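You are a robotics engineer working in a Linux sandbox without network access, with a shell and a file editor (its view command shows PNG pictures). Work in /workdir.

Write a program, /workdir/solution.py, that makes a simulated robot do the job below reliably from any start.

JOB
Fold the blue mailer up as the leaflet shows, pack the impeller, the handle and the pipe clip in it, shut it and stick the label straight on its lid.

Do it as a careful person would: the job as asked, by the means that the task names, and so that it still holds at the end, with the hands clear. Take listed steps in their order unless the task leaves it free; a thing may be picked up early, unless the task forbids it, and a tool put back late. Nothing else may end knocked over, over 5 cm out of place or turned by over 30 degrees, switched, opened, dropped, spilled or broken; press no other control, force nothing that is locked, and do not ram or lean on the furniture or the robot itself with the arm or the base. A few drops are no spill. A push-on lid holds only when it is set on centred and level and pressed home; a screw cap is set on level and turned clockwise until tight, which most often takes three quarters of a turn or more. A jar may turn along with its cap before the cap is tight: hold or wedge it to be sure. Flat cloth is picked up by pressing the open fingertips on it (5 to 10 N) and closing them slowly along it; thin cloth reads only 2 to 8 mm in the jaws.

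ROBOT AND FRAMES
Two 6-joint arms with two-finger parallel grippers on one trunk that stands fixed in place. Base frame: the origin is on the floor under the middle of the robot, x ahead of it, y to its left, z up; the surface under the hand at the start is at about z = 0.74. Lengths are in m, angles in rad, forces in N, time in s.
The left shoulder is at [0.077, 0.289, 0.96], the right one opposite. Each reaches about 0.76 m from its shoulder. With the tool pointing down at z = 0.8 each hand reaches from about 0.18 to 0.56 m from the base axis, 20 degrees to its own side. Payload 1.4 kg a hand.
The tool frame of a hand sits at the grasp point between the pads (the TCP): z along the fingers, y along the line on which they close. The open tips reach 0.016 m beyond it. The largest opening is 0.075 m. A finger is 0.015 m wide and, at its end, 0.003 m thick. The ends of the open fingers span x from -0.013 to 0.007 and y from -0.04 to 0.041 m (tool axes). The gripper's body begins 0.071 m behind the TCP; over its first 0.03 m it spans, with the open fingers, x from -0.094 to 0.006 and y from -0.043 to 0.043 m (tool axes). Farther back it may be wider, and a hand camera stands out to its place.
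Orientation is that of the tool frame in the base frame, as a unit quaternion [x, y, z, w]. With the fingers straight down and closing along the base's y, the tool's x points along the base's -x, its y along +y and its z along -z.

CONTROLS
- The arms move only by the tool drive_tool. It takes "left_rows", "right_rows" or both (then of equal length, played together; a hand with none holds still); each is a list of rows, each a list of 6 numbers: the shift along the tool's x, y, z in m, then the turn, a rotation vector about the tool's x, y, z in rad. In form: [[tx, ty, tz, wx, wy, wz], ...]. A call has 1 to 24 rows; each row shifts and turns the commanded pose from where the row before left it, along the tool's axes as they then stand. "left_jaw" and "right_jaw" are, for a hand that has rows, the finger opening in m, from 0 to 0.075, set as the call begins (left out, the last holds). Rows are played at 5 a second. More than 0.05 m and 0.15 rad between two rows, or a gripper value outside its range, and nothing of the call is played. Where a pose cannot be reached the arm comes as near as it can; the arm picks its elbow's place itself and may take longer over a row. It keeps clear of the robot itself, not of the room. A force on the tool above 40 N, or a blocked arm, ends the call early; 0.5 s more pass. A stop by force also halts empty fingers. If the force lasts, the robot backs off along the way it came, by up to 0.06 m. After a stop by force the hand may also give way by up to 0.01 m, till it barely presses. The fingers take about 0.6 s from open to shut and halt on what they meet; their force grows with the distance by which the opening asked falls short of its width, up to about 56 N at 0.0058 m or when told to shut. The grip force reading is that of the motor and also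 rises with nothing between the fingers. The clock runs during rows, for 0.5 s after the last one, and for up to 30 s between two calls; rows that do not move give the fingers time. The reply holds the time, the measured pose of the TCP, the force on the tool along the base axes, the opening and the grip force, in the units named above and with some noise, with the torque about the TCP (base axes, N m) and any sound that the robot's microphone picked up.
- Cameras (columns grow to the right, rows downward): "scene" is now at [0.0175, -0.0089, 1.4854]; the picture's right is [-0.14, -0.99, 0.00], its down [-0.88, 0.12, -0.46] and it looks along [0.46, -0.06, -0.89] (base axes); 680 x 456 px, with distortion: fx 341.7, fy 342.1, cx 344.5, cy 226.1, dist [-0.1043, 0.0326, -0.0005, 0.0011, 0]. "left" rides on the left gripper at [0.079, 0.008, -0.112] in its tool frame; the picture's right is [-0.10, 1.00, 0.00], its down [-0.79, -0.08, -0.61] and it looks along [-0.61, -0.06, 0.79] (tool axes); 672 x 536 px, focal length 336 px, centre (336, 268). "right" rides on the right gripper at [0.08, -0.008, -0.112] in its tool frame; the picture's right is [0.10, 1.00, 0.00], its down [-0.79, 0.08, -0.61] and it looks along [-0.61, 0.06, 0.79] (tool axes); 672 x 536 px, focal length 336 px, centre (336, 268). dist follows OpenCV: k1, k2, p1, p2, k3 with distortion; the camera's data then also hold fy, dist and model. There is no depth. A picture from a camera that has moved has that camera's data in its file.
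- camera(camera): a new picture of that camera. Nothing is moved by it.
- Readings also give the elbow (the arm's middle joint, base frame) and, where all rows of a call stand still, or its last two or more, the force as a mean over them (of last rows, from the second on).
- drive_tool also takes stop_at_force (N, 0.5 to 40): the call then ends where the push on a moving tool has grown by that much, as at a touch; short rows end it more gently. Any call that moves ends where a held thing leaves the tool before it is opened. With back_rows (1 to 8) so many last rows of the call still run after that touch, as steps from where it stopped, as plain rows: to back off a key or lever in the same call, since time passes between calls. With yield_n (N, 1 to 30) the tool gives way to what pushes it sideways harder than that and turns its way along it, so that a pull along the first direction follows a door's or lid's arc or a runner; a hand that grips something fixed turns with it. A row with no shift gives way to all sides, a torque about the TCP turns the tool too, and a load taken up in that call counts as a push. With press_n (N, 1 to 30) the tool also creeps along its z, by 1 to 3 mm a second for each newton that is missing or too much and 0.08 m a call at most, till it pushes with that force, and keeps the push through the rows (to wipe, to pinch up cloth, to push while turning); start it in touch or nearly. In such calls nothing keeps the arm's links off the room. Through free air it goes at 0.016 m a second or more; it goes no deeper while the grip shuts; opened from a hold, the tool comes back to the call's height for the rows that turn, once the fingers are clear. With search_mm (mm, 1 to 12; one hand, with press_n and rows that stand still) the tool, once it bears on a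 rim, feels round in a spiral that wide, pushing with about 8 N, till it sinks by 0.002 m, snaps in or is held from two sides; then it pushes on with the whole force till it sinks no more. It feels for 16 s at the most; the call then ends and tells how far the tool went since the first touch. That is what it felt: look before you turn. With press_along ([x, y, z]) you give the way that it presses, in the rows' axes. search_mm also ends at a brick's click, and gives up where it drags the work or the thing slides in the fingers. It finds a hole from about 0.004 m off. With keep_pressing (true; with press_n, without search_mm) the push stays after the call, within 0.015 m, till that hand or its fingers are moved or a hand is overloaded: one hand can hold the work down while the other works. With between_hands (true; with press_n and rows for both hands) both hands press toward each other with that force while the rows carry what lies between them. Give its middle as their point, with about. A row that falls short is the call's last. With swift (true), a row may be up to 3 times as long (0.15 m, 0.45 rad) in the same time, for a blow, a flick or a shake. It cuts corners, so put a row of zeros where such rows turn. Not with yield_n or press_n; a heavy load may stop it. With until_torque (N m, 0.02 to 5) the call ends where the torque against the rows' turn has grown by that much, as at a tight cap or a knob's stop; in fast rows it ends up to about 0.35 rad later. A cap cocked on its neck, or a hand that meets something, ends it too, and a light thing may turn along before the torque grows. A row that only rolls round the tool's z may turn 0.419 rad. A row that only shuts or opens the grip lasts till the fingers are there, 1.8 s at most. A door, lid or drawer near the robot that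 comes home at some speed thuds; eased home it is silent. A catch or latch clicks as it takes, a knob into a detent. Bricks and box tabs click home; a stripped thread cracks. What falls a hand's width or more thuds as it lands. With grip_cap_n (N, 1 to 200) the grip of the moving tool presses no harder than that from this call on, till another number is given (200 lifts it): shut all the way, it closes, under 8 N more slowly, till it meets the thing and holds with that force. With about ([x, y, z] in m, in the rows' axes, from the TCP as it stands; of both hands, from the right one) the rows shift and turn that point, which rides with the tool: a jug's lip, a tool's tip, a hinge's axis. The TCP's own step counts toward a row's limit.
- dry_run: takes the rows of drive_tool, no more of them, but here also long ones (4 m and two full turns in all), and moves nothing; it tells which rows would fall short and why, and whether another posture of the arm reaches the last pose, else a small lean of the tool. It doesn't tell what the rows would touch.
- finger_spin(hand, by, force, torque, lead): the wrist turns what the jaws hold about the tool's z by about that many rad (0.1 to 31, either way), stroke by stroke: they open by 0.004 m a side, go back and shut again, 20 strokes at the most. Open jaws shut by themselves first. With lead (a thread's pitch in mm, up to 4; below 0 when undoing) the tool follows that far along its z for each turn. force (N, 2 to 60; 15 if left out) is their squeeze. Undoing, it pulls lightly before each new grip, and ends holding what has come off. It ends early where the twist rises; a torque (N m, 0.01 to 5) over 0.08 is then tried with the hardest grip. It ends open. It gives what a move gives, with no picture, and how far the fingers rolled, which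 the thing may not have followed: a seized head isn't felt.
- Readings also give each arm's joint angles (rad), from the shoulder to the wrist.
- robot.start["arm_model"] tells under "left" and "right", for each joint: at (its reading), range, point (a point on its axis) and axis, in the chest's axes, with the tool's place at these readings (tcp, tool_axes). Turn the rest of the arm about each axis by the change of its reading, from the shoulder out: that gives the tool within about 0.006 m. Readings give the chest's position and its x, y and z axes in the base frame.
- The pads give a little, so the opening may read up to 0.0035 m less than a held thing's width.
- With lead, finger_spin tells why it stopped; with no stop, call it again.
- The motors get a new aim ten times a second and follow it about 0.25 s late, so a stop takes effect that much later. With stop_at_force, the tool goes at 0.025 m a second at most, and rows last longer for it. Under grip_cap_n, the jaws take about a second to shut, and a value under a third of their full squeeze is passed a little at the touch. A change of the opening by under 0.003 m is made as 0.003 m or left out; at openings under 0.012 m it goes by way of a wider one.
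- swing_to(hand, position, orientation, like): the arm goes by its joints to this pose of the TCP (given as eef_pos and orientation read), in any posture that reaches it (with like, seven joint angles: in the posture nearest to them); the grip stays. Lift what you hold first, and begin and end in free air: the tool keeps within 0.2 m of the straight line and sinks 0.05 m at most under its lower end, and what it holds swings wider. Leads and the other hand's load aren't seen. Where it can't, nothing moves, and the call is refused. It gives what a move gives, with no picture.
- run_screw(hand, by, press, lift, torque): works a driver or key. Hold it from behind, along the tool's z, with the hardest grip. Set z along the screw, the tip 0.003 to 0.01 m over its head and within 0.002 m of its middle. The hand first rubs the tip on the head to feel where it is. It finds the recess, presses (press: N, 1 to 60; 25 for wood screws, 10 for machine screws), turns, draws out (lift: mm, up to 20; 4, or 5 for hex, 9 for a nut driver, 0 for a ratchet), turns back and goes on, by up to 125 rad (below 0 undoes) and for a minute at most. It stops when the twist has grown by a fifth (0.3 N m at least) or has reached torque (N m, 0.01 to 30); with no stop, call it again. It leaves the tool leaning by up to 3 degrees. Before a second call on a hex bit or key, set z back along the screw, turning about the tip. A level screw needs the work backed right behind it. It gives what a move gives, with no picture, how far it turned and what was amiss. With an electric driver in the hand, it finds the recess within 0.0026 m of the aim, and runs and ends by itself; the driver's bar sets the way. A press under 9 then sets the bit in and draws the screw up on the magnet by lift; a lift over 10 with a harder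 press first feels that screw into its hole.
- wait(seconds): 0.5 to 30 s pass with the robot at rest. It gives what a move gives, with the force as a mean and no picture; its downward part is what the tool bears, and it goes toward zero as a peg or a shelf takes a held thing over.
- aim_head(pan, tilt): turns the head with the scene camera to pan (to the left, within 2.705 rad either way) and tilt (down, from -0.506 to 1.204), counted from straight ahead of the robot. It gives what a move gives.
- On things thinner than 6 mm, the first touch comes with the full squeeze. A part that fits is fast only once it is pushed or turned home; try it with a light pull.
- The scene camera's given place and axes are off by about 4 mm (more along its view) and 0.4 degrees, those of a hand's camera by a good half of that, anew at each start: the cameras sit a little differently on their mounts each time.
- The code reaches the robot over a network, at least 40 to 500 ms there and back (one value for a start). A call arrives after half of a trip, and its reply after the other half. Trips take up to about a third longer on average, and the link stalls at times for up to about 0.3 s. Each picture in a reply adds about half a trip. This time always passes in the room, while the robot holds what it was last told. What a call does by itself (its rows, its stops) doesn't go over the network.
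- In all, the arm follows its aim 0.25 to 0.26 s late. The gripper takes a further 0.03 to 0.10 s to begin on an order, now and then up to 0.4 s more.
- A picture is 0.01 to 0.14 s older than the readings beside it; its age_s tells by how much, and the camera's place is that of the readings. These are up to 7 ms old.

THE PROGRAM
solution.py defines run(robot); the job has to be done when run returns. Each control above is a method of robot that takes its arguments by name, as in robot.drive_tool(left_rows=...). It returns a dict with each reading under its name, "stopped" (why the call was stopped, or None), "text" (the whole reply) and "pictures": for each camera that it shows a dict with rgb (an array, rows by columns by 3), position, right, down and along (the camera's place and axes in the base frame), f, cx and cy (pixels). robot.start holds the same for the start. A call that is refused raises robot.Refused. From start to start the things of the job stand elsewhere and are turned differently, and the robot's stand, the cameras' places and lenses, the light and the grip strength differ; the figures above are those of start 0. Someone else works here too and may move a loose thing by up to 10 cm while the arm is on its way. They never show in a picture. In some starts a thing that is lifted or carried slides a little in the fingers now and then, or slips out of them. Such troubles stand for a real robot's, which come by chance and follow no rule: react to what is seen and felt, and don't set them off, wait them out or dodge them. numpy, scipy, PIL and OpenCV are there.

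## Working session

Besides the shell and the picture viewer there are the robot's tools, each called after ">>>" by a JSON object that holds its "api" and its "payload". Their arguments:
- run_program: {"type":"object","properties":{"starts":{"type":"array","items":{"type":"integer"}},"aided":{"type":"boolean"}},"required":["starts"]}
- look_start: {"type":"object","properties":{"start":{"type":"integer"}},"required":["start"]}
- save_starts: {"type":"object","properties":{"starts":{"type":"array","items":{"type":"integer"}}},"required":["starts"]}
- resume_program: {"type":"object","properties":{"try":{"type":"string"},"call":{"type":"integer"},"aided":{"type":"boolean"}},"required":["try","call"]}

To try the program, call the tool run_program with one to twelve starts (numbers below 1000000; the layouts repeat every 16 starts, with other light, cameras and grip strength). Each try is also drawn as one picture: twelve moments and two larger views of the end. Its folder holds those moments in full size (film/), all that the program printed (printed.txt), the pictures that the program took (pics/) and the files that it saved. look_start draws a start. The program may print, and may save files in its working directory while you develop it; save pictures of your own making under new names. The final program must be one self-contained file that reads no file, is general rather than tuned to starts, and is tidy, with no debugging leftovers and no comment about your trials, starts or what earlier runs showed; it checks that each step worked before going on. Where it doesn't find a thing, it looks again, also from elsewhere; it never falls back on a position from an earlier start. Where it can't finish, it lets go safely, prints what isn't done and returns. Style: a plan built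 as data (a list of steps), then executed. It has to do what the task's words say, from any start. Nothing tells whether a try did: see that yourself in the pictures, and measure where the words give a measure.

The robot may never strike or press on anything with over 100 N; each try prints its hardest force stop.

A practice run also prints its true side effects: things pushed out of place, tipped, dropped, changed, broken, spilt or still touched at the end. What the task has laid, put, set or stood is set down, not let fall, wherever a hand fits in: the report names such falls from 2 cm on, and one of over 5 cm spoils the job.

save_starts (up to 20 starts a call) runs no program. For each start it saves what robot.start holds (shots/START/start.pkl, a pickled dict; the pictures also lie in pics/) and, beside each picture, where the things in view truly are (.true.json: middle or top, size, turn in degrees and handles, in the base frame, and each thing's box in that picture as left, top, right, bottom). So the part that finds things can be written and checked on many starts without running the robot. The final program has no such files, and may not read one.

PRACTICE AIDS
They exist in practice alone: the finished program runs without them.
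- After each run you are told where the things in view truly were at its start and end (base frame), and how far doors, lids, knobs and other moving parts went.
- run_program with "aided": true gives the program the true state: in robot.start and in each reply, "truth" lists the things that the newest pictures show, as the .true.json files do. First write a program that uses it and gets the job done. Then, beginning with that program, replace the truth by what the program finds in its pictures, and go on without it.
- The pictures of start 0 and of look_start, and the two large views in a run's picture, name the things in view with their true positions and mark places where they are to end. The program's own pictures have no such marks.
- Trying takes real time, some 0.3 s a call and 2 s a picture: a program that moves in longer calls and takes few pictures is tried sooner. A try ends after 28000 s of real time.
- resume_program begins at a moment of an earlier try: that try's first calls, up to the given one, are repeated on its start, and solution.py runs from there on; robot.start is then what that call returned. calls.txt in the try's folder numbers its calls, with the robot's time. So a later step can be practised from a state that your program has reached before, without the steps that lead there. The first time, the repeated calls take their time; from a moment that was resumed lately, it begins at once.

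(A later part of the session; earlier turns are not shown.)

>>> {"api": "run_program", "payload": {"starts": [0,1,2,3,4,5,7,8,9,11,13,15], "aided": true}}

```text
start 0: the program ran to its end; ended at 1557 s after 645 calls; force stops 1, the hardest at 40 N; side effects: none; picture: runs/094_start0/film.png
truly, at the start (base frame, m): blue mailer middle [0.395, -0.12, 0.741], turned -68.0 degrees; impeller middle [0.401, 0.254, 0.748], turned -122.0 degrees; blue mailer inside top [0.399, -0.118, 0.743], turned -68.0 degrees; handle middle [0.273, 0.15, 0.748], turned -152.0 degrees; pipe clip middle [0.431, 0.106, 0.748], turned 1.0 degrees; label middle [0.517, -0.489, 0.815], turned -67.0 degrees; blue mailer left inner wall middle [0.321, 0.062, 0.741], turned to 0.0 degrees (shut 90.0, open 0.0); blue mailer right front ear middle [0.354, -0.256, 0.741], turned to -0.0 degrees (shut 90.0, open 0.0); blue mailer front wall middle [0.312, -0.154, 0.741], turned to 0.0 degrees (shut 90.0, open 0.0); blue mailer left wall top middle [0.335, 0.028, 0.741], turned to 0.0 degrees (shut 90.0, open 0.0); blue mailer right outer wall middle [0.441, -0.233, 0.741], turned to -0.0 degrees (shut 90.0, open 0.0); blue mailer left outer wall middle [0.349, -0.006, 0.741], turned to -0.0 degrees (shut 90.0, open 0.0); blue mailer right wall top middle [0.455, -0.268, 0.741], turned to 0.0 degrees (shut 90.0, open 0.0); blue mailer left back ear middle [0.436, 0.016, 0.741], turned to 0.0 degrees (shut 90.0, open 0.0); blue mailer right inner wall middle [0.469, -0.302, 0.741], turned to 0.0 degrees (shut 90.0, open 0.0); blue mailer left front ear middle [0.271, -0.052, 0.741], turned to -0.0 degrees (shut 90.0, open 0.0)
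truly, at the end (base frame, m): blue mailer middle [0.329, -0.045, 0.741], turned -85.0 degrees; impeller middle [0.445, 0.406, 0.748], turned 160.0 degrees; blue mailer inside top [0.333, -0.045, 0.743], turned -85.0 degrees; handle middle [0.351, 0.414, 0.748], turned 99.0 degrees; pipe clip middle [0.546, 0.413, 0.748], turned 120.0 degrees; label middle [0.517, -0.489, 0.815], turned -67.0 degrees; blue mailer right lid wing middle [0.381, -0.143, 0.863], turned to 0.1 degrees (shut 90.0, open 0.0); blue mailer right inner wall middle [0.347, -0.241, 0.742], turned to -0.0 degrees (shut 90.0, open 0.0); label feeder middle [0.551, -0.474, 0.777], turned -67.0 degrees; blue mailer right front ear middle [0.282, -0.16, 0.774], turned to 1.1 degrees (shut 90.0, open 0.0); blue mailer right wall top middle [0.344, -0.204, 0.742], turned to 0.0 degrees (shut 90.0, open 0.0); blue mailer tuck flap middle [0.353, -0.043, 0.946], turned to 1.2 degrees (shut 90.0, open 0.0); blue mailer right back ear middle [0.398, -0.149, 0.774], turned to -7.9 degrees (shut 90.0, open 0.0); blue mailer left lid wing middle [0.36, 0.06, 0.862], turned to 6.6 degrees (shut 90.0, open 0.0); blue mailer right outer wall middle [0.34, -0.167, 0.742], turned to 0.0 degrees (shut 90.0, open 0.0); blue mailer lid middle [0.372, -0.041, 0.863], turned to 11.6 degrees (shut 90.0, open 0.0)
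truly, parts that move: blue mailer left inner wall turns from 90 (shut) to 0 (open) degrees: 0 at the start, 0 to 110.3 on the way, 86.4 at the end; blue mailer right front ear turns from 90 (shut) to 0 (open) degrees: -0 at the start, -0 to 1.5 on the way, 1.1 at the end; blue mailer front wall turns from 90 (shut) to 0 (open) degrees: 0 at the start, 0 to 97.8 on the way, 86.8 at the end; blue mailer left wall top turns from 90 (shut) to 0 (open) degrees: 0 at the start, -0.1 to 95.6 on the way, 93 at the end; blue mailer right outer wall turns from 90 (shut) to 0 (open) degrees: -0 at the start, -0 to 2.7 on the way, 0 at the end; blue mailer left outer wall turns from 90 (shut) to 0 (open) degrees: -0 at the start, -0 to 90.4 on the way, 89.6 at the end; blue mailer right wall top turns from 90 (shut) to 0 (open) degrees: 0 at the start, -0.1 to 8.7 on the way, 0 at the end; blue mailer left back ear turns from 90 (shut) to 0 (open) degrees: 0 at the start, -25.1 to 140.9 on the way, 89.5 at the end
EXC 3 @57 the fingers have missed the pipe clip ['clear_away', 'shelve', 'pick_up']
EXC 20 @393 the move was cut short: stopped in row 2 (left hand): the force on the tool passed its limit at 40 N (the read ['lock_wall', 'move', 'play']
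EXC 11 @459 the move was cut short: stopped in row 3 (right hand): the arm was blocked (hand on something outside); the co ['move_on', 'shove', 'stroke']
EXC 15 @601 the left back ear springs back to 51 degrees ['fold_ear']
EXC 11 @639 the mailer has been moved ['move_on', 'shove', 'stroke']
END 11 645

start 1: the program ran to its end; ended at 2108 s after 956 calls; force stops 2, the hardest at 40 N; side effects: none; picture: runs/094_start1/film.png
truly, at the start (base frame, m): blue mailer middle [0.305, -0.021, 0.741], turned -112.0 degrees; impeller middle [0.258, 0.278, 0.748], turned -168.0 degrees; blue mailer inside top [0.309, -0.023, 0.743], turned -112.0 degrees; handle middle [0.361, 0.253, 0.748], turned 154.0 degrees; pipe clip middle [0.545, 0.149, 0.748], turned -111.0 degrees; label middle [0.518, -0.318, 0.815], turned -99.0 degrees; blue mailer left inner wall middle [0.38, 0.161, 0.741], turned to 0.0 degrees (shut 90.0, open 0.0); blue mailer left wall top middle [0.366, 0.127, 0.741], turned to 0.0 degrees (shut 90.0, open 0.0); blue mailer back wall middle [0.389, -0.056, 0.741], turned to -0.0 degrees (shut 90.0, open 0.0); blue mailer left outer wall middle [0.352, 0.092, 0.741], turned to -0.0 degrees (shut 90.0, open 0.0); blue mailer right outer wall middle [0.259, -0.135, 0.741], turned to -0.0 degrees (shut 90.0, open 0.0); blue mailer right back ear middle [0.346, -0.157, 0.741], turned to 0.0 degrees (shut 90.0, open 0.0); blue mailer left front ear middle [0.265, 0.114, 0.741], turned to -0.0 degrees (shut 90.0, open 0.0); blue mailer front wall middle [0.222, 0.013, 0.741], turned to 0.0 degrees (shut 90.0, open 0.0); blue mailer right wall top middle [0.245, -0.169, 0.741], turned to 0.0 degrees (shut 90.0, open 0.0); blue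 mailer right front ear middle [0.181, -0.089, 0.741], turned to -0.0 degrees (shut 90.0, open 0.0)
truly, at the end (base frame, m): blue mailer middle [0.413, 0.07, 0.741], turned -93.0 degrees; impeller middle [0.441, 0.406, 0.748], turned 21.0 degrees; blue mailer inside top [0.417, 0.07, 0.743], turned -93.0 degrees; handle middle [0.351, 0.408, 0.748], turned 99.0 degrees; pipe clip middle [0.537, 0.405, 0.748], turned -171.0 degrees; label middle [0.518, -0.318, 0.815], turned -99.0 degrees; blue mailer left lid wing middle [0.473, 0.169, 0.864], turned to 7.2 degrees (shut 90.0, open 0.0); blue mailer left wall top middle [0.417, 0.155, 0.809], turned to 94.0 degrees (shut 90.0, open 0.0); blue mailer left outer wall middle [0.417, 0.158, 0.776], turned to 89.6 degrees (shut 90.0, open 0.0); label feeder middle [0.555, -0.324, 0.777], turned -99.0 degrees; blue mailer tuck flap middle [0.472, 0.067, 0.95], turned to -0.8 degrees (shut 90.0, open 0.0); blue mailer left inner wall middle [0.417, 0.151, 0.776], turned to 85.4 degrees (shut 90.0, open 0.0)
truly, parts that move: blue mailer left inner wall turns from 90 (shut) to 0 (open) degrees: 0 at the start, 0 to 111.2 on the way, 85.4 at the end; blue mailer left wall top turns from 90 (shut) to 0 (open) degrees: 0 at the start, -0.1 to 97.5 on the way, 94 at the end; blue mailer back wall turns from 90 (shut) to 0 (open) degrees: -0 at the start, -0 to 145.1 on the way, 89.3 at the end; blue mailer left outer wall turns from 90 (shut) to 0 (open) degrees: -0 at the start, -0 to 90.5 on the way, 89.6 at the end; blue mailer right outer wall turns from 90 (shut) to 0 (open) degrees: -0 at the start, -0 to 2.7 on the way, 0 at the end; blue mailer right back ear turns from 90 (shut) to 0 (open) degrees: 0 at the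 start, -20.2 to 0.1 on the way, -5.8 at the end; blue mailer left front ear turns from 90 (shut) to 0 (open) degrees: -0 at the start, -0 to 145.8 on the way, 89.5 at the end; blue mailer front wall turns from 90 (shut) to 0 (open) degrees: 0 at the start, 0 to 97 on the way, 87.2 at the end
EXC 20 @384 the move was cut short: stopped in row 1 (left hand): the force on the tool passed its limit at 40 N (the read ['lock_wall', 'move', 'play']
EXC 11 @476 the mailer has been moved ['move_on', 'shove', 'stroke']
EXC 20 @752 the move was cut short: stopped in row 1 (left hand): the force on the tool passed its limit at 40 N (the read ['lock_wall', 'move', 'play']
EXC 16 @946 the left front ear springs back to 79 degrees ['fold_ear']
END 16 956

start 2: the program ran to its end; ended at 1641 s after 784 calls; force stops 1, the hardest at 46 N; side effects: none; picture: runs/094_start2/film.png
truly, at the start (base frame, m): blue mailer middle [0.491, -0.005, 0.741], turned -152.0 degrees; impeller middle [0.389, 0.212, 0.748], turned 159.0 degrees; blue mailer inside top [0.493, -0.008, 0.743], turned -152.0 degrees; handle middle [0.272, 0.103, 0.748], turned 155.0 degrees; pipe clip middle [0.468, 0.338, 0.748], turned -101.0 degrees; label middle [0.272, -0.371, 0.815], turned -97.0 degrees; blue mailer right inner wall middle [0.318, -0.097, 0.741], turned to 0.0 degrees (shut 90.0, open 0.0); blue mailer right wall top middle [0.35, -0.08, 0.741], turned to 0.0 degrees (shut 90.0, open 0.0); blue mailer right outer wall middle [0.383, -0.062, 0.741], turned to -0.0 degrees (shut 90.0, open 0.0); blue mailer right back ear middle [0.436, -0.135, 0.741], turned to 0.0 degrees (shut 90.0, open 0.0); blue mailer right front ear middle [0.352, 0.022, 0.741], turned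 to -0.0 degrees (shut 90.0, open 0.0); blue mailer right lid wing middle [0.486, -0.211, 0.741], turned to 0.0 degrees (shut 90.0, open 0.0); blue mailer back wall middle [0.534, -0.085, 0.741], turned to -0.0 degrees (shut 90.0, open 0.0); blue mailer front wall middle [0.449, 0.075, 0.741], turned to 0.0 degrees (shut 90.0, open 0.0); label feeder middle [0.309, -0.376, 0.777], turned -97.0 degrees; blue mailer lid middle [0.576, -0.163, 0.741], turned to -0.0 degrees (shut 90.0, open 0.0)
truly, at the end (base frame, m): blue mailer middle [0.373, 0.06, 0.741], turned -84.0 degrees; impeller middle [0.364, 0.027, 0.751], turned 115.0 degrees; blue mailer inside top [0.377, 0.06, 0.743], turned -84.0 degrees; handle middle [0.405, 0.059, 0.751], turned -85.0 degrees; pipe clip middle [0.363, 0.091, 0.751], turned 97.0 degrees; label middle [0.272, -0.371, 0.815], turned -97.0 degrees; label feeder middle [0.309, -0.376, 0.777], turned -97.0 degrees; blue mailer left lid wing middle [0.417, 0.167, 0.864], turned to 6.5 degrees (shut 90.0, open 0.0); blue mailer left wall top middle [0.364, 0.144, 0.81], turned to 86.7 degrees (shut 90.0, open 0.0); blue mailer tuck flap middle [0.432, 0.066, 0.95], turned to 0.9 degrees (shut 90.0, open 0.0); blue mailer left outer wall middle [0.364, 0.148, 0.776], turned to 89.6 degrees (shut 90.0, open 0.0); blue mailer left front ear middle [0.332, 0.141, 0.774], turned to 89.5 degrees (shut 90.0, open 0.0); blue mailer left inner wall middle [0.364, 0.141, 0.776], turned to 92.7 degrees (shut 90.0, open 0.0); blue mailer lid middle [0.431, 0.066, 0.864], turned to -0.5 degrees (shut 90.0, open 0.0)
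truly, parts that move: blue mailer right inner wall turns from 90 (shut) to 0 (open) degrees: 0 at the start, 0 to 106.4 on the way, 88.4 at the end; blue mailer right wall top turns from 90 (shut) to 0 (open) degrees: 0 at the start, -0.1 to 99.6 on the way, 91 at the end; blue mailer right outer wall turns from 90 (shut) to 0 (open) degrees: -0 at the start, -0.1 to 90.4 on the way, 89.6 at the end; blue mailer right back ear turns from 90 (shut) to 0 (open) degrees: 0 at the start, -27.8 to 149.2 on the way, 89.5 at the end; blue mailer right front ear turns from 90 (shut) to 0 (open) degrees: -0 at the start, -0 to 146 on the way, 89.5 at the end; blue mailer right lid wing turns from 90 (shut) to 0 (open) degrees: 0 at the start, 0 to 0.1 on the way, 0.1 at the end; blue mailer back wall turns from 90 (shut) to 0 (open) degrees: -0 at the start, -0 to 148.1 on the way, 89.4 at the end; blue mailer front wall turns from 90 (shut) to 0 (open) degrees: 0 at the start, 0 to 97.5 on the way, 89.2 at the end
EXC 3 @58 the move was cut short: stopped in row 6 (left hand): the held thing left the tool; the commanded pose is now  ['clear_away', 'shelve', 'move']
EXC 19 @415 the move was cut short: stopped in row 4 (left hand): the force on the tool passed its limit at 46 N (the read ['wipe_wall', 'move', 'play']
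EXC 32 @607 the move was cut short: out of reach ['let_wall_go', 'move', 'play']
EXC 37 @722 the move was cut short: out of reach ['grip_wall', 'bear_down', 'move']
EXC 37 @740 the move was cut short: out of reach ['grip_wall', 'move', 'play']
EXC 37 @762 the move was cut short: out of reach ['grip_wall', 'bear_down', 'move']
EXC 37 @779 the move was cut short: out of reach ['grip_wall', 'move', 'play']
END 37 784

start 3: the program ran to its end; ended at 1500 s after 794 calls; force stops 0; side effects: none; picture: runs/094_start3/film.png
truly, at the start (base frame, m): blue mailer middle [0.396, -0.176, 0.741], turned -97.0 degrees; impeller middle [0.326, 0.134, 0.748], turned 138.0 degrees; blue mailer inside top [0.399, -0.176, 0.743], turned -97.0 degrees; handle middle [0.576, 0.087, 0.748], turned 37.0 degrees; pipe clip middle [0.463, 0.238, 0.748], turned 154.0 degrees; label middle [0.588, -0.528, 0.815], turned -54.0 degrees; blue mailer left inner wall middle [0.42, 0.019, 0.741], turned to 0.0 degrees (shut 90.0, open 0.0); blue mailer left wall top middle [0.416, -0.017, 0.741], turned to 0.0 degrees (shut 90.0, open 0.0); blue mailer left front ear middle [0.321, -0.055, 0.741], turned to -0.0 degrees (shut 90.0, open 0.0); blue mailer left outer wall middle [0.411, -0.054, 0.741], turned to -0.0 degrees (shut 90.0, open 0.0); blue mailer front wall middle [0.306, -0.164, 0.741], turned to 0.0 degrees (shut 90.0, open 0.0); blue mailer right front ear middle [0.293, -0.274, 0.741], turned to -0.0 degrees (shut 90.0, open 0.0); blue mailer right outer wall middle [0.38, -0.297, 0.741], turned to -0.0 degrees (shut 90.0, open 0.0); blue mailer left back ear middle [0.498, -0.078, 0.741], turned to 0.0 degrees (shut 90.0, open 0.0); blue mailer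 right wall top middle [0.375, -0.334, 0.741], turned to 0.0 degrees (shut 90.0, open 0.0); blue mailer back wall middle [0.485, -0.187, 0.741], turned to -0.0 degrees (shut 90.0, open 0.0)
truly, at the end (base frame, m): label middle [0.412, -0.013, 0.809], turned -63.0 degrees; blue mailer left wall top middle [0.367, 0.082, 0.809], turned to 92.6 degrees (shut 90.0, open 0.0); label feeder middle [0.618, -0.506, 0.777], turned -54.0 degrees; blue mailer left outer wall middle [0.365, 0.085, 0.776], turned to 89.6 degrees (shut 90.0, open 0.0)
truly, parts that move: blue mailer left inner wall turns from 90 (shut) to 0 (open) degrees: 0 at the start, -0.2 to 110 on the way, 86.8 at the end; blue mailer left wall top turns from 90 (shut) to 0 (open) degrees: 0 at the start, -0.1 to 97.7 on the way, 92.6 at the end; blue mailer left front ear turns from 90 (shut) to 0 (open) degrees: -0 at the start, -0 to 144 on the way, 89.5 at the end; blue mailer left outer wall turns from 90 (shut) to 0 (open) degrees: -0 at the start, -0.1 to 90.4 on the way, 89.6 at the end; blue mailer front wall turns from 90 (shut) to 0 (open) degrees: 0 at the start, 0 to 98.2 on the way, 89.4 at the end; blue mailer right front ear turns from 90 (shut) to 0 (open) degrees: -0 at the start, -0 to 145.9 on the way, 89.5 at the end; blue mailer right outer wall turns from 90 (shut) to 0 (open) degrees: -0 at the start, -0 to 90.4 on the way, 89.6 at the end; blue mailer left back ear turns from 90 (shut) to 0 (open) degrees: 0 at the start, -17.8 to 147.5 on the way, 89.5 at the end
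END 50 794

start 4: the program ran to its end; ended at 2203 s after 1065 calls; force stops 0; side effects: none; picture: runs/094_start4/film.png
truly, at the start (base frame, m): blue mailer middle [0.387, -0.105, 0.741], turned -117.0 degrees; impeller middle [0.372, 0.144, 0.748], turned -23.0 degrees; blue mailer inside top [0.39, -0.107, 0.743], turned -117.0 degrees; handle middle [0.475, 0.181, 0.748], turned 29.0 degrees; pipe clip middle [0.334, 0.232, 0.748], turned 53.0 degrees; label middle [0.343, -0.389, 0.815], turned -93.0 degrees; blue mailer right outer wall middle [0.331, -0.214, 0.741], turned to -0.0 degrees (shut 90.0, open 0.0); blue mailer right wall top middle [0.314, -0.248, 0.741], turned to 0.0 degrees (shut 90.0, open 0.0); blue mailer right back ear middle [0.416, -0.244, 0.741], turned to 0.0 degrees (shut 90.0, open 0.0); blue mailer right inner wall middle [0.298, -0.281, 0.741], turned to 0.0 degrees (shut 90.0, open 0.0); blue mailer right front ear middle [0.257, -0.163, 0.741], turned to -0.0 degrees (shut 90.0, open 0.0); blue mailer back wall middle [0.468, -0.146, 0.741], turned to -0.0 degrees (shut 90.0, open 0.0); blue mailer front wall middle [0.306, -0.064, 0.741], turned to 0.0 degrees (shut 90.0, open 0.0); label feeder middle [0.381, -0.391, 0.777], turned -93.0 degrees; blue mailer right lid wing middle [0.5, -0.278, 0.741], turned to 0.0 degrees (shut 90.0, open 0.0); blue mailer left front ear middle [0.357, 0.033, 0.741], turned to -0.0 degrees (shut 90.0, open 0.0)
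truly, at the end (base frame, m): label middle [0.412, -0.002, 0.809], turned -64.0 degrees; label feeder middle [0.381, -0.391, 0.777], turned -93.0 degrees; blue mailer left wall top middle [0.366, 0.095, 0.81], turned to 88.1 degrees (shut 90.0, open 0.0); blue mailer left outer wall middle [0.365, 0.098, 0.776], turned to 89.6 degrees (shut 90.0, open 0.0); blue mailer left lid wing middle [0.372, 0.087, 0.782], turned to 93.4 degrees (shut 90.0, open 0.0)
truly, parts that move: blue mailer right outer wall turns from 90 (shut) to 0 (open) degrees: -0 at the start, -0.2 to 90.4 on the way, 89.6 at the end; blue mailer right wall top turns from 90 (shut) to 0 (open) degrees: 0 at the start, -0.1 to 99.5 on the way, 91.3 at the end; blue mailer right back ear turns from 90 (shut) to 0 (open) degrees: 0 at the start, -24.2 to 159.6 on the way, 89.5 at the end; blue mailer right inner wall turns from 90 (shut) to 0 (open) degrees: 0 at the start, 0 to 110.1 on the way, 88.1 at the end; blue mailer right front ear turns from 90 (shut) to 0 (open) degrees: -0 at the start, -0 to 140.6 on the way, 89.5 at the end; blue mailer back wall turns from 90 (shut) to 0 (open) degrees: -0 at the start, -0 to 146.6 on the way, 90.9 at the end; blue mailer front wall turns from 90 (shut) to 0 (open) degrees: 0 at the start, 0 to 97.1 on the way, 89.4 at the end; blue mailer right lid wing turns from 90 (shut) to 0 (open) degrees: 0 at the start, 0 to 163.2 on the way, 97.7 at the end
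EXC 3 @57 the fingers have missed the pipe clip ['clear_away', 'shelve', 'pick_up']
EXC 15 @395 the left back ear springs back to 29 degrees ['fold_ear']
EXC 39 @804 the right wing springs back to 82 degrees ['fold_wing']
END 50 1065

start 5: the program ran to its end; ended at 1598 s after 848 calls; force stops 0; side effects: none; picture: runs/094_start5/film.png
truly, at the start (base frame, m): blue mailer middle [0.327, -0.083, 0.741], turned -104.0 degrees; impeller middle [0.507, 0.085, 0.748], turned 26.0 degrees; blue mailer inside top [0.331, -0.084, 0.743], turned -104.0 degrees; handle middle [0.43, 0.287, 0.748], turned 113.0 degrees; pipe clip middle [0.514, 0.286, 0.748], turned 140.0 degrees; label middle [0.462, -0.372, 0.815], turned -58.0 degrees; blue mailer front wall middle [0.239, -0.061, 0.741], turned to 0.0 degrees (shut 90.0, open 0.0); blue mailer right front ear middle [0.213, -0.168, 0.741], turned to -0.0 degrees (shut 90.0, open 0.0); blue mailer right outer wall middle [0.297, -0.202, 0.741], turned to -0.0 degrees (shut 90.0, open 0.0); blue mailer left front ear middle [0.267, 0.045, 0.741], turned to -0.0 degrees (shut 90.0, open 0.0); blue mailer left outer wall middle [0.357, 0.036, 0.741], turned to -0.0 degrees (shut 90.0, open 0.0); blue mailer right wall top middle [0.288, -0.238, 0.741], turned to 0.0 degrees (shut 90.0, open 0.0); blue mailer back wall middle [0.415, -0.105, 0.741], turned to -0.0 degrees (shut 90.0, open 0.0); blue mailer right back ear middle [0.386, -0.212, 0.741], turned to 0.0 degrees (shut 90.0, open 0.0); blue mailer left wall top middle [0.366, 0.072, 0.741], turned to 0.0 degrees (shut 90.0, open 0.0); blue mailer right inner wall middle [0.279, -0.274, 0.741], turned to 0.0 degrees (shut 90.0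, open 0.0)
truly, at the end (base frame, m): blue mailer middle [0.366, 0.073, 0.741], turned -56.0 degrees; label middle [0.425, -0.001, 0.79], turned -54.0 degrees; label feeder middle [0.494, -0.352, 0.777], turned -58.0 degrees; blue mailer left wall top middle [0.318, 0.143, 0.81], turned to 90.3 degrees (shut 90.0, open 0.0); blue mailer left outer wall middle [0.316, 0.146, 0.776], turned to 89.6 degrees (shut 90.0, open 0.0); blue mailer left lid wing middle [0.325, 0.136, 0.782], turned to 94.5 degrees (shut 90.0, open 0.0); blue mailer lid middle [0.367, 0.073, 0.807], turned to 91.4 degrees (shut 90.0, open 0.0); blue mailer back wall middle [0.412, 0.104, 0.776], turned to 91.0 degrees (shut 90.0, open 0.0)
truly, parts that move: blue mailer front wall turns from 90 (shut) to 0 (open) degrees: 0 at the start, 0 to 98.7 on the way, 89.3 at the end; blue mailer right front ear turns from 90 (shut) to 0 (open) degrees: -0 at the start, -0 to 152.1 on the way, 89.5 at the end; blue mailer right outer wall turns from 90 (shut) to 0 (open) degrees: -0 at the start, -0 to 90.4 on the way, 89.6 at the end; blue mailer left front ear turns from 90 (shut) to 0 (open) degrees: -0 at the start, -0 to 143.3 on the way, 89.5 at the end; blue mailer left outer wall turns from 90 (shut) to 0 (open) degrees: -0 at the start, -0 to 90.7 on the way, 89.6 at the end; blue mailer right wall top turns from 90 (shut) to 0 (open) degrees: 0 at the start, -0.1 to 99.8 on the way, 91.1 at the end; blue mailer back wall turns from 90 (shut) to 0 (open) degrees: -0 at the start, -0 to 140.7 on the way, 91 at the end; blue mailer right back ear turns from 90 (shut) to 0 (open) degrees: 0 at the start, -9.2 to 153.5 on the way, 89.5 at the end
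EXC 50 @792 the label doesn't show on the lid ['press_label']
EXC 50 @809 the label doesn't show on the lid ['press_label']
EXC 50 @826 the label doesn't show on the lid ['press_label']
EXC 50 @843 the label doesn't show on the lid ['press_label']
END 50 848

start 7: the program ran to its end; ended at 2011 s after 906 calls; force stops 2, the hardest at 40 N; side effects: none; picture: runs/094_start7/film.png
truly, at the start (base frame, m): blue mailer middle [0.322, -0.021, 0.741], turned -147.0 degrees; impeller middle [0.215, 0.322, 0.748], turned -173.0 degrees; blue mailer inside top [0.324, -0.025, 0.743], turned -147.0 degrees; handle middle [0.4, 0.29, 0.748], turned 112.0 degrees; pipe clip middle [0.52, 0.246, 0.748], turned 114.0 degrees; label middle [0.475, -0.358, 0.815], turned -67.0 degrees; blue mailer right outer wall middle [0.219, -0.088, 0.741], turned to -0.0 degrees (shut 90.0, open 0.0); blue mailer right front ear middle [0.181, -0.006, 0.741], turned to -0.0 degrees (shut 90.0, open 0.0); blue mailer front wall middle [0.273, 0.054, 0.741], turned to 0.0 degrees (shut 90.0, open 0.0); blue mailer right wall top middle [0.187, -0.108, 0.741], turned to -0.0 degrees (shut 90.0, open 0.0); blue mailer right back ear middle [0.277, -0.156, 0.741], turned to 0.0 degrees (shut 90.0, open 0.0); blue mailer back wall middle [0.371, -0.098, 0.741], turned to -0.0 degrees (shut 90.0, open 0.0); blue mailer right inner wall middle [0.156, -0.128, 0.741], turned to 0.0 degrees (shut 90.0, open 0.0); blue mailer left outer wall middle [0.425, 0.045, 0.741], turned to -0.0 degrees (shut 90.0, open 0.0); blue mailer left front ear middle [0.366, 0.113, 0.741], turned to -0.0 degrees (shut 90.0, open 0.0); blue mailer left back ear middle [0.462, -0.037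, 0.741], turned to 0.0 degrees (shut 90.0, open 0.0)
truly, at the end (base frame, m): label middle [0.386, -0.003, 0.81], turned -67.0 degrees; label feeder middle [0.51, -0.344, 0.777], turned -67.0 degrees; blue mailer left wall top middle [0.345, 0.093, 0.809], turned to 91.4 degrees (shut 90.0, open 0.0); blue mailer left outer wall middle [0.343, 0.096, 0.776], turned to 89.6 degrees (shut 90.0, open 0.0); blue mailer left lid wing middle [0.349, 0.086, 0.783], turned to 91.1 degrees (shut 90.0, open 0.0)
truly, parts that move: blue mailer right outer wall turns from 90 (shut) to 0 (open) degrees: -0 at the start, -0 to 90.4 on the way, 89.6 at the end; blue mailer right front ear turns from 90 (shut) to 0 (open) degrees: -0 at the start, -0 to 144 on the way, 89.5 at the end; blue mailer front wall turns from 90 (shut) to 0 (open) degrees: 0 at the start, 0 to 95.8 on the way, 89.4 at the end; blue mailer right wall top turns from 90 (shut) to 0 (open) degrees: -0 at the start, -0.1 to 99.8 on the way, 90.7 at the end; blue mailer right back ear turns from 90 (shut) to 0 (open) degrees: 0 at the start, -28 to 148.6 on the way, 90 at the end; blue mailer back wall turns from 90 (shut) to 0 (open) degrees: -0 at the start, -0 to 148.3 on the way, 90.9 at the end; blue mailer right inner wall turns from 90 (shut) to 0 (open) degrees: 0 at the start, 0 to 106.6 on the way, 88.7 at the end; blue mailer left outer wall turns from 90 (shut) to 0 (open) degrees: -0 at the start, -0 to 90.4 on the way, 89.6 at the end
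EXC 5 @80 the move was cut short: stopped in row 5 (right hand): the force on the tool passed its limit at 40 N (the rea ['lay_out', 'shove', 'stroke']
EXC 5 @98 the move was cut short: stopped in row 7 (right hand): the force on the tool passed its limit at 40 N (the rea ['lay_out', 'shove', 'stroke']
END 50 906

start 8: the program ran to its end; ended at 61 s after 32 calls; force stops 0; side effects: none; picture: runs/094_start8/film.png
truly, at the start (base frame, m): blue mailer middle [0.389, -0.215, 0.741], turned -65.0 degrees; impeller middle [0.295, 0.108, 0.748], turned 57.0 degrees; blue mailer inside top [0.392, -0.213, 0.743], turned -65.0 degrees; handle middle [0.472, 0.091, 0.748], turned -36.0 degrees; pipe clip middle [0.343, 0.243, 0.748], turned -4.0 degrees; label middle [0.329, -0.518, 0.815], turned -65.0 degrees; blue mailer front wall middle [0.307, -0.252, 0.741], turned to 0.0 degrees (shut 90.0, open 0.0); blue mailer left front ear middle [0.262, -0.152, 0.741], turned to -0.0 degrees (shut 90.0, open 0.0); blue mailer right front ear middle [0.353, -0.352, 0.741], turned to -0.0 degrees (shut 90.0, open 0.0); blue mailer left outer wall middle [0.337, -0.103, 0.741], turned to -0.0 degrees (shut 90.0, open 0.0); blue mailer right outer wall middle [0.44, -0.326, 0.741], turned to -0.0 degrees (shut 90.0, open 0.0); blue mailer back wall middle [0.471, -0.177, 0.741], turned to -0.0 degrees (shut 90.0, open 0.0); blue mailer left wall top middle [0.322, -0.069, 0.741], turned to 0.0 degrees (shut 90.0, open 0.0); blue mailer right wall top middle [0.455, -0.36, 0.741], turned to 0.0 degrees (shut 90.0, open 0.0); blue mailer left back ear middle [0.424, -0.077, 0.741], turned to 0.0 degrees (shut 90.0, open 0.0); blue mailer left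 inner wall middle [0.306, -0.036, 0.741], turned to 0.0 degrees (shut 90.0, open 0.0)
truly, at the end (base frame, m): blue mailer middle [0.389, -0.215, 0.741], turned -65.0 degrees; impeller middle [0.295, 0.108, 0.748], turned 57.0 degrees; blue mailer inside top [0.392, -0.213, 0.743], turned -65.0 degrees; handle middle [0.472, 0.091, 0.748], turned -36.0 degrees; pipe clip middle [0.343, 0.243, 0.748], turned -4.0 degrees; label middle [0.329, -0.518, 0.815], turned -65.0 degrees; label feeder middle [0.363, -0.502, 0.777], turned -65.0 degrees; blue mailer right front ear middle [0.353, -0.352, 0.741], turned to -0.0 degrees (shut 90.0, open 0.0); blue mailer front wall middle [0.307, -0.252, 0.741], turned to 0.0 degrees (shut 90.0, open 0.0); blue mailer right outer wall middle [0.44, -0.326, 0.741], turned to -0.0 degrees (shut 90.0, open 0.0); blue mailer right wall top middle [0.455, -0.36, 0.741], turned to 0.0 degrees (shut 90.0, open 0.0); blue mailer right inner wall middle [0.471, -0.393, 0.741], turned to 0.0 degrees (shut 90.0, open 0.0); blue mailer right back ear middle [0.515, -0.277, 0.741], turned to 0.0 degrees (shut 90.0, open 0.0); blue mailer left front ear middle [0.262, -0.152, 0.741], turned to -0.0 degrees (shut 90.0, open 0.0); blue mailer back wall middle [0.471, -0.177, 0.741], turned to -0.0 degrees (shut 90.0, open 0.0)
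truly, parts that move: blue mailer front wall turns from 90 (shut) to 0 (open) degrees: 0 at the start, 0 to 0 on the way, 0 at the end; blue mailer left front ear turns from 90 (shut) to 0 (open) degrees: -0 at the start, -0 to -0 on the way, -0 at the end; blue mailer right front ear turns from 90 (shut) to 0 (open) degrees: -0 at the start, -0 to -0 on the way, -0 at the end; blue mailer left outer wall turns from 90 (shut) to 0 (open) degrees: -0 at the start, -0 to -0 on the way, -0 at the end; blue mailer right outer wall turns from 90 (shut) to 0 (open) degrees: -0 at the start, -0 to -0 on the way, -0 at the end; blue mailer back wall turns from 90 (shut) to 0 (open) degrees: -0 at the start, -0 to -0 on the way, -0 at the end; blue mailer left wall top turns from 90 (shut) to 0 (open) degrees: 0 at the start, 0 to 0 on the way, 0 at the end; blue mailer right wall top turns from 90 (shut) to 0 (open) degrees: 0 at the start, 0 to 0 on the way, 0 at the end
EXC 0 @6 the right hand can't reach [0.4, -0.3, 1.05] ['look_round', 'find_label', 'travel']
EXC 0 @14 the right hand can't reach [0.4, -0.3, 1.05] ['look_round', 'find_label', 'travel']
EXC 0 @22 the right hand can't reach [0.4, -0.3, 1.05] ['look_round', 'find_label', 'travel']
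EXC 0 @30 the right hand can't reach [0.4, -0.3, 1.05] ['look_round', 'find_label', 'travel']
END 0 32

start 9: the program ran to its end; ended at 1844 s after 775 calls; force stops 0; side effects: none; picture: runs/094_start9/film.png
truly, at the start (base frame, m): blue mailer middle [0.331, 0.04, 0.741], turned -94.0 degrees; impeller middle [0.332, 0.407, 0.748], turned 144.0 degrees; blue mailer inside top [0.335, 0.039, 0.743], turned -94.0 degrees; handle middle [0.434, 0.305, 0.748], turned 166.0 degrees; pipe clip middle [0.331, 0.327, 0.748], turned -89.0 degrees; label middle [0.4, -0.236, 0.815], turned -110.0 degrees; blue mailer right front ear middle [0.234, -0.064, 0.741], turned to -0.0 degrees (shut 90.0, open 0.0); blue mailer front wall middle [0.241, 0.046, 0.741], turned to 0.0 degrees (shut 90.0, open 0.0); blue mailer right outer wall middle [0.322, -0.083, 0.741], turned to -0.0 degrees (shut 90.0, open 0.0); blue mailer right wall top middle [0.319, -0.12, 0.741], turned to 0.0 degrees (shut 90.0, open 0.0); blue mailer left inner wall middle [0.345, 0.236, 0.741], turned to 0.0 degrees (shut 90.0, open 0.0); blue mailer right inner wall middle [0.317, -0.156, 0.741], turned to 0.0 degrees (shut 90.0, open 0.0); blue mailer left wall top middle [0.343, 0.199, 0.741], turned to 0.0 degrees (shut 90.0, open 0.0); blue mailer right back ear middle [0.412, -0.077, 0.741], turned to 0.0 degrees (shut 90.0, open 0.0); blue mailer back wall middle [0.421, 0.033, 0.741], turned to -0.0 degrees (shut 90.0, open 0.0); blue mailer left front ear middle [0.25, 0.156, 0.741], turned to -0.0 degrees (shut 90.0, open 0.0)
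truly, at the end (base frame, m): blue mailer middle [0.432, 0.077, 0.741], turned -90.0 degrees; impeller middle [0.332, 0.407, 0.748], turned 144.0 degrees; blue mailer inside top [0.436, 0.077, 0.743], turned -90.0 degrees; handle middle [0.447, 0.413, 0.748], turned 102.0 degrees; pipe clip middle [0.535, 0.414, 0.748], turned -161.0 degrees; label middle [0.4, -0.236, 0.815], turned -110.0 degrees; blue mailer left inner wall middle [0.432, 0.189, 0.826], turned to 54.7 degrees (shut 90.0, open 0.0); label feeder middle [0.435, -0.249, 0.777], turned -110.0 degrees; blue mailer left lid wing middle [0.492, 0.177, 0.863], turned to 26.6 degrees (shut 90.0, open 0.0); blue mailer left front ear middle [0.374, 0.166, 0.783], turned to 80.9 degrees (shut 90.0, open 0.0); blue mailer left outer wall middle [0.432, 0.187, 0.768], turned to 50.3 degrees (shut 90.0, open 0.0); blue mailer tuck flap middle [0.511, 0.078, 0.947], turned to -10.8 degrees (shut 90.0, open 0.0); blue mailer left back ear middle [0.471, 0.166, 0.779], turned to 82.4 degrees (shut 90.0, open 0.0); blue mailer lid middle [0.504, 0.078, 0.863], turned to 12.1 degrees (shut 90.0, open 0.0)
truly, parts that move: blue mailer right front ear turns from 90 (shut) to 0 (open) degrees: -0 at the start, -0 to 1.6 on the way, 1.1 at the end; blue mailer front wall turns from 90 (shut) to 0 (open) degrees: 0 at the start, 0 to 96.8 on the way, 51.3 at the end; blue mailer right outer wall turns from 90 (shut) to 0 (open) degrees: -0 at the start, -0.1 to 2.7 on the way, 0 at the end; blue mailer right wall top turns from 90 (shut) to 0 (open) degrees: 0 at the start, -0.1 to 1.1 on the way, -0 at the end; blue mailer left inner wall turns from 90 (shut) to 0 (open) degrees: 0 at the start, 0 to 114.3 on the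 way, 54.7 at the end; blue mailer right inner wall turns from 90 (shut) to 0 (open) degrees: 0 at the start, 0 to 1.1 on the way, 0 at the end; blue mailer left wall top turns from 90 (shut) to 0 (open) degrees: 0 at the start, -0.1 to 63 on the way, 25.1 at the end; blue mailer right back ear turns from 90 (shut) to 0 (open) degrees: 0 at the start, -31.6 to 0.1 on the way, -10.6 at the end
EXC 20 @366 the tabs of the left wall didn't click ['lock_wall']
EXC 16 @489 the left front ear springs back to 2 degrees ['fold_ear']
EXC 16 @690 the left front ear springs back to 0 degrees ['fold_ear']
EXC 11 @770 the move was cut short: out of reach ['move_on', 'shove', 'stroke']
END 11 775

start 11: the program ran to its end; ended at 1597 s after 781 calls; force stops 0; side effects: none; picture: runs/094_start11/film.png
truly, at the start (base frame, m): blue mailer middle [0.256, 0.042, 0.741], turned -98.0 degrees; impeller middle [0.341, 0.363, 0.748], turned -130.0 degrees; blue mailer inside top [0.26, 0.042, 0.743], turned -98.0 degrees; handle middle [0.527, 0.298, 0.748], turned 97.0 degrees; pipe clip middle [0.423, 0.427, 0.748], turned 170.0 degrees; label middle [0.232, -0.3, 0.815], turned -119.0 degrees; label feeder middle [0.264, -0.319, 0.777], turned -119.0 degrees; blue mailer right lid wing middle [0.419, -0.084, 0.741], turned to 0.0 degrees (shut 90.0, open 0.0); blue mailer right inner wall middle [0.228, -0.152, 0.741], turned to 0.0 degrees (shut 90.0, open 0.0); blue mailer right back ear middle [0.329, -0.079, 0.741], turned to 0.0 degrees (shut 90.0, open 0.0); blue mailer right wall top middle [0.234, -0.116, 0.741], turned to 0.0 degrees (shut 90.0, open 0.0); blue mailer right outer wall middle [0.239, -0.079, 0.741], turned to -0.0 degrees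 (shut 90.0, open 0.0); blue mailer lid middle [0.434, 0.017, 0.741], turned to -0.0 degrees (shut 90.0, open 0.0); blue mailer tuck flap middle [0.518, 0.006, 0.741], turned to -0.0 degrees (shut 90.0, open 0.0); blue mailer back wall middle [0.346, 0.03, 0.741], turned to -0.0 degrees (shut 90.0, open 0.0); blue mailer left inner wall middle [0.283, 0.237, 0.741], turned to 0.0 degrees (shut 90.0, open 0.0)
truly, at the end (base frame, m): label middle [0.401, -0.005, 0.812], turned -65.0 degrees; label feeder middle [0.264, -0.319, 0.777], turned -119.0 degrees; blue mailer left wall top middle [0.359, 0.091, 0.81], turned to 90.2 degrees (shut 90.0, open 0.0); blue mailer left outer wall middle [0.357, 0.094, 0.776], turned to 89.6 degrees (shut 90.0, open 0.0); blue mailer left lid wing middle [0.363, 0.083, 0.785], turned to 92.4 degrees (shut 90.0, open 0.0)
truly, parts that move: blue mailer right lid wing turns from 90 (shut) to 0 (open) degrees: 0 at the start, 0 to 157.4 on the way, 94 at the end; blue mailer right inner wall turns from 90 (shut) to 0 (open) degrees: 0 at the start, 0 to 107.7 on the way, 87.7 at the end; blue mailer right back ear turns from 90 (shut) to 0 (open) degrees: 0 at the start, -27.8 to 151.4 on the way, 89.5 at the end; blue mailer right wall top turns from 90 (shut) to 0 (open) degrees: 0 at the start, -0.1 to 99.9 on the way, 91.7 at the end; blue mailer right outer wall turns from 90 (shut) to 0 (open) degrees: -0 at the start, -0 to 90.4 on the way, 89.6 at the end; blue mailer lid turns from 90 (shut) to 0 (open) degrees: -0 at the start, -2.9 to 91.5 on the way, 88.5 at the end; blue mailer tuck flap turns from 90 (shut) to 0 (open) degrees: -0 at the start, -0 to 134.6 on the way, 91.1 at the end; blue mailer back wall turns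 from 90 (shut) to 0 (open) degrees: -0 at the start, -0 to 148 on the way, 90.9 at the end
END 50 781

start 13: the program ran to its end; ended at 1743 s after 813 calls; force stops 0; side effects: none; picture: runs/094_start13/film.png
truly, at the start (base frame, m): blue mailer middle [0.436, -0.102, 0.741], turned -61.0 degrees; impeller middle [0.325, 0.299, 0.748], turned 6.0 degrees; blue mailer inside top [0.44, -0.1, 0.743], turned -61.0 degrees; handle middle [0.377, 0.19, 0.748], turned 14.0 degrees; pipe clip middle [0.589, 0.167, 0.748], turned -139.0 degrees; label middle [0.536, -0.405, 0.815], turned -83.0 degrees; blue mailer front wall middle [0.357, -0.145, 0.741], turned to 0.0 degrees (shut 90.0, open 0.0); blue mailer left front ear middle [0.305, -0.049, 0.741], turned to -0.0 degrees (shut 90.0, open 0.0); blue mailer left inner wall middle [0.341, 0.07, 0.741], turned to 0.0 degrees (shut 90.0, open 0.0); blue mailer right front ear middle [0.412, -0.241, 0.741], turned to -0.0 degrees (shut 90.0, open 0.0); blue mailer left outer wall middle [0.377, 0.005, 0.741], turned to -0.0 degrees (shut 90.0, open 0.0); blue mailer left wall top middle [0.358, 0.038, 0.741], turned to 0.0 degrees (shut 90.0, open 0.0); blue mailer right outer wall middle [0.496, -0.209, 0.741], turned to -0.0 degrees (shut 90.0, open 0.0); blue mailer left back ear middle [0.461, 0.038, 0.741], turned to 0.0 degrees (shut 90.0, open 0.0); blue mailer back wall middle [0.515, -0.058, 0.741], turned to -0.0 degrees (shut 90.0, open 0.0); blue mailer right wall top middle [0.514, -0.241, 0.741], turned to 0.0 degrees (shut 90.0, open 0.0)
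truly, at the end (base frame, m): label middle [0.418, -0.003, 0.809], turned -64.0 degrees; blue mailer left wall top middle [0.371, 0.094, 0.809], turned to 91.1 degrees (shut 90.0, open 0.0); label feeder middle [0.573, -0.4, 0.777], turned -83.0 degrees; blue mailer left outer wall middle [0.369, 0.097, 0.776], turned to 89.6 degrees (shut 90.0, open 0.0); blue mailer left lid wing middle [0.376, 0.087, 0.782], turned to 91.8 degrees (shut 90.0, open 0.0)
truly, parts that move: blue mailer front wall turns from 90 (shut) to 0 (open) degrees: 0 at the start, 0 to 97.2 on the way, 89.4 at the end; blue mailer left front ear turns from 90 (shut) to 0 (open) degrees: -0 at the start, -0 to 142.6 on the way, 89.5 at the end; blue mailer left inner wall turns from 90 (shut) to 0 (open) degrees: 0 at the start, 0 to 110.2 on the way, 88.3 at the end; blue mailer right front ear turns from 90 (shut) to 0 (open) degrees: -0 at the start, -0 to 147.5 on the way, 89.5 at the end; blue mailer left outer wall turns from 90 (shut) to 0 (open) degrees: -0 at the start, -0.1 to 90.4 on the way, 89.6 at the end; blue mailer left wall top turns from 90 (shut) to 0 (open) degrees: 0 at the start, -0.1 to 96.2 on the way, 91.1 at the end; blue mailer right outer wall turns from 90 (shut) to 0 (open) degrees: -0 at the start, -0 to 90.4 on the way, 89.6 at the end; blue mailer left back ear turns from 90 (shut) to 0 (open) degrees: 0 at the start, -27.8 to 142.3 on the way, 89.5 at the end
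END 50 813

start 15: the program ran to its end; ended at 1506 s after 672 calls; force stops 0; side effects: none; picture: runs/094_start15/film.png
truly, at the start (base frame, m): blue mailer middle [0.582, -0.053, 0.741], turned 98.0 degrees; impeller middle [0.429, 0.315, 0.748], turned 42.0 degrees; blue mailer inside top [0.578, -0.053, 0.743], turned 98.0 degrees; handle middle [0.537, 0.282, 0.748], turned -20.0 degrees; pipe clip middle [0.353, 0.228, 0.748], turned -85.0 degrees; label middle [0.389, -0.295, 0.815], turned -82.0 degrees; blue mailer tuck flap middle [0.32, -0.091, 0.741], turned to -0.0 degrees (shut 90.0, open 0.0); blue mailer lid middle [0.404, -0.079, 0.741], turned to -0.0 degrees (shut 90.0, open 0.0); blue mailer right lid wing middle [0.389, 0.022, 0.741], turned to 0.0 degrees (shut 90.0, open 0.0); blue mailer left lid wing middle [0.419, -0.18, 0.741], turned to 0.0 degrees (shut 90.0, open 0.0); blue mailer back wall middle [0.492, -0.066, 0.741], turned to -0.0 degrees (shut 90.0, open 0.0); blue mailer right back ear middle [0.477, 0.043, 0.741], turned to 0.0 degrees (shut 90.0, open 0.0); label feeder middle [0.426, -0.289, 0.777], turned -82.0 degrees; blue mailer left back ear middle [0.509, -0.175, 0.741], turned to 0.0 degrees (shut 90.0, open 0.0); blue mailer right outer wall middle [0.564, 0.068, 0.741], turned to -0.0 degrees (shut 90.0, open 0.0); blue mailer right wall top middle [0.558, 0.105, 0.741], turned to 0.0 degrees (shut 90.0, open 0.0)
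truly, at the end (base frame, m): blue mailer middle [0.376, 0.208, 0.741], turned -78.0 degrees; impeller middle [0.44, 0.41, 0.748], turned -34.0 degrees; blue mailer inside top [0.38, 0.209, 0.743], turned -78.0 degrees; handle middle [0.352, 0.405, 0.748], turned 102.0 degrees; pipe clip middle [0.536, 0.415, 0.748], turned -162.0 degrees; label middle [0.388, -0.297, 0.815], turned -80.0 degrees; blue mailer left wall top middle [0.359, 0.292, 0.81], turned to 89.2 degrees (shut 90.0, open 0.0); blue mailer left front ear middle [0.327, 0.285, 0.775], turned to 89.5 degrees (shut 90.0, open 0.0); blue mailer left inner wall middle [0.36, 0.288, 0.776], turned to 90.2 degrees (shut 90.0, open 0.0); blue mailer left outer wall middle [0.358, 0.295, 0.776], turned to 89.6 degrees (shut 90.0, open 0.0); blue mailer front wall middle [0.319, 0.197, 0.775], turned to 87.7 degrees (shut 90.0, open 0.0); blue mailer left lid wing middle [0.412, 0.32, 0.864], turned to 6.0 degrees (shut 90.0, open 0.0); blue mailer lid middle [0.435, 0.22, 0.864], turned to -0.1 degrees (shut 90.0, open 0.0); blue mailer tuck flap middle [0.436, 0.221, 0.95], turned to 1.1 degrees (shut 90.0, open 0.0); blue mailer back wall middle [0.432, 0.22, 0.776], turned to 88.5 degrees (shut 90.0, open 0.0); blue mailer right front ear middle [0.361, 0.117, 0.775], turned to 86.0 degrees (shut 90.0, open 0.0)
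truly, parts that move: blue mailer tuck flap turns from 90 (shut) to 0 (open) degrees: -0 at the start, -0 to 1.2 on the way, 1.1 at the end; blue mailer lid turns from 90 (shut) to 0 (open) degrees: -0 at the start, -1.1 to 10.4 on the way, -0.1 at the end; blue mailer right lid wing turns from 90 (shut) to 0 (open) degrees: 0 at the start, 0 to 0.1 on the way, 0.1 at the end; blue mailer left lid wing turns from 90 (shut) to 0 (open) degrees: 0 at the start, 0 to 20.4 on the way, 6 at the end; blue mailer back wall turns from 90 (shut) to 0 (open) degrees: -0 at the start, -0 to 152.1 on the way, 88.5 at the end; blue mailer right back ear turns from 90 (shut) to 0 (open) degrees: 0 at the start, -43.8 to 150 on the way, 88.5 at the end; blue mailer left back ear turns from 90 (shut) to 0 (open) degrees: 0 at the start, -43.8 to 140.6 on the way, 89.5 at the end; blue mailer right outer wall turns from 90 (shut) to 0 (open) degrees: -0 at the start, -0.1 to 90.4 on the way, 47.3 at the end
EXC 28 @603 the move was cut short: out of reach ['lock_wall', 'move', 'play']
EXC 26 @630 the move was cut short: stopped in row 20 (right hand): the arm was blocked; the commanded pose is now the mea ['curl_wall', 'move', 'play']
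EXC 21 @651 the move was cut short: out of reach ['hold_wall', 'grip_wall', 'move']
EXC 21 @667 the move was cut short: out of reach ['hold_wall', 'grip_wall', 'move']
END 21 672
```

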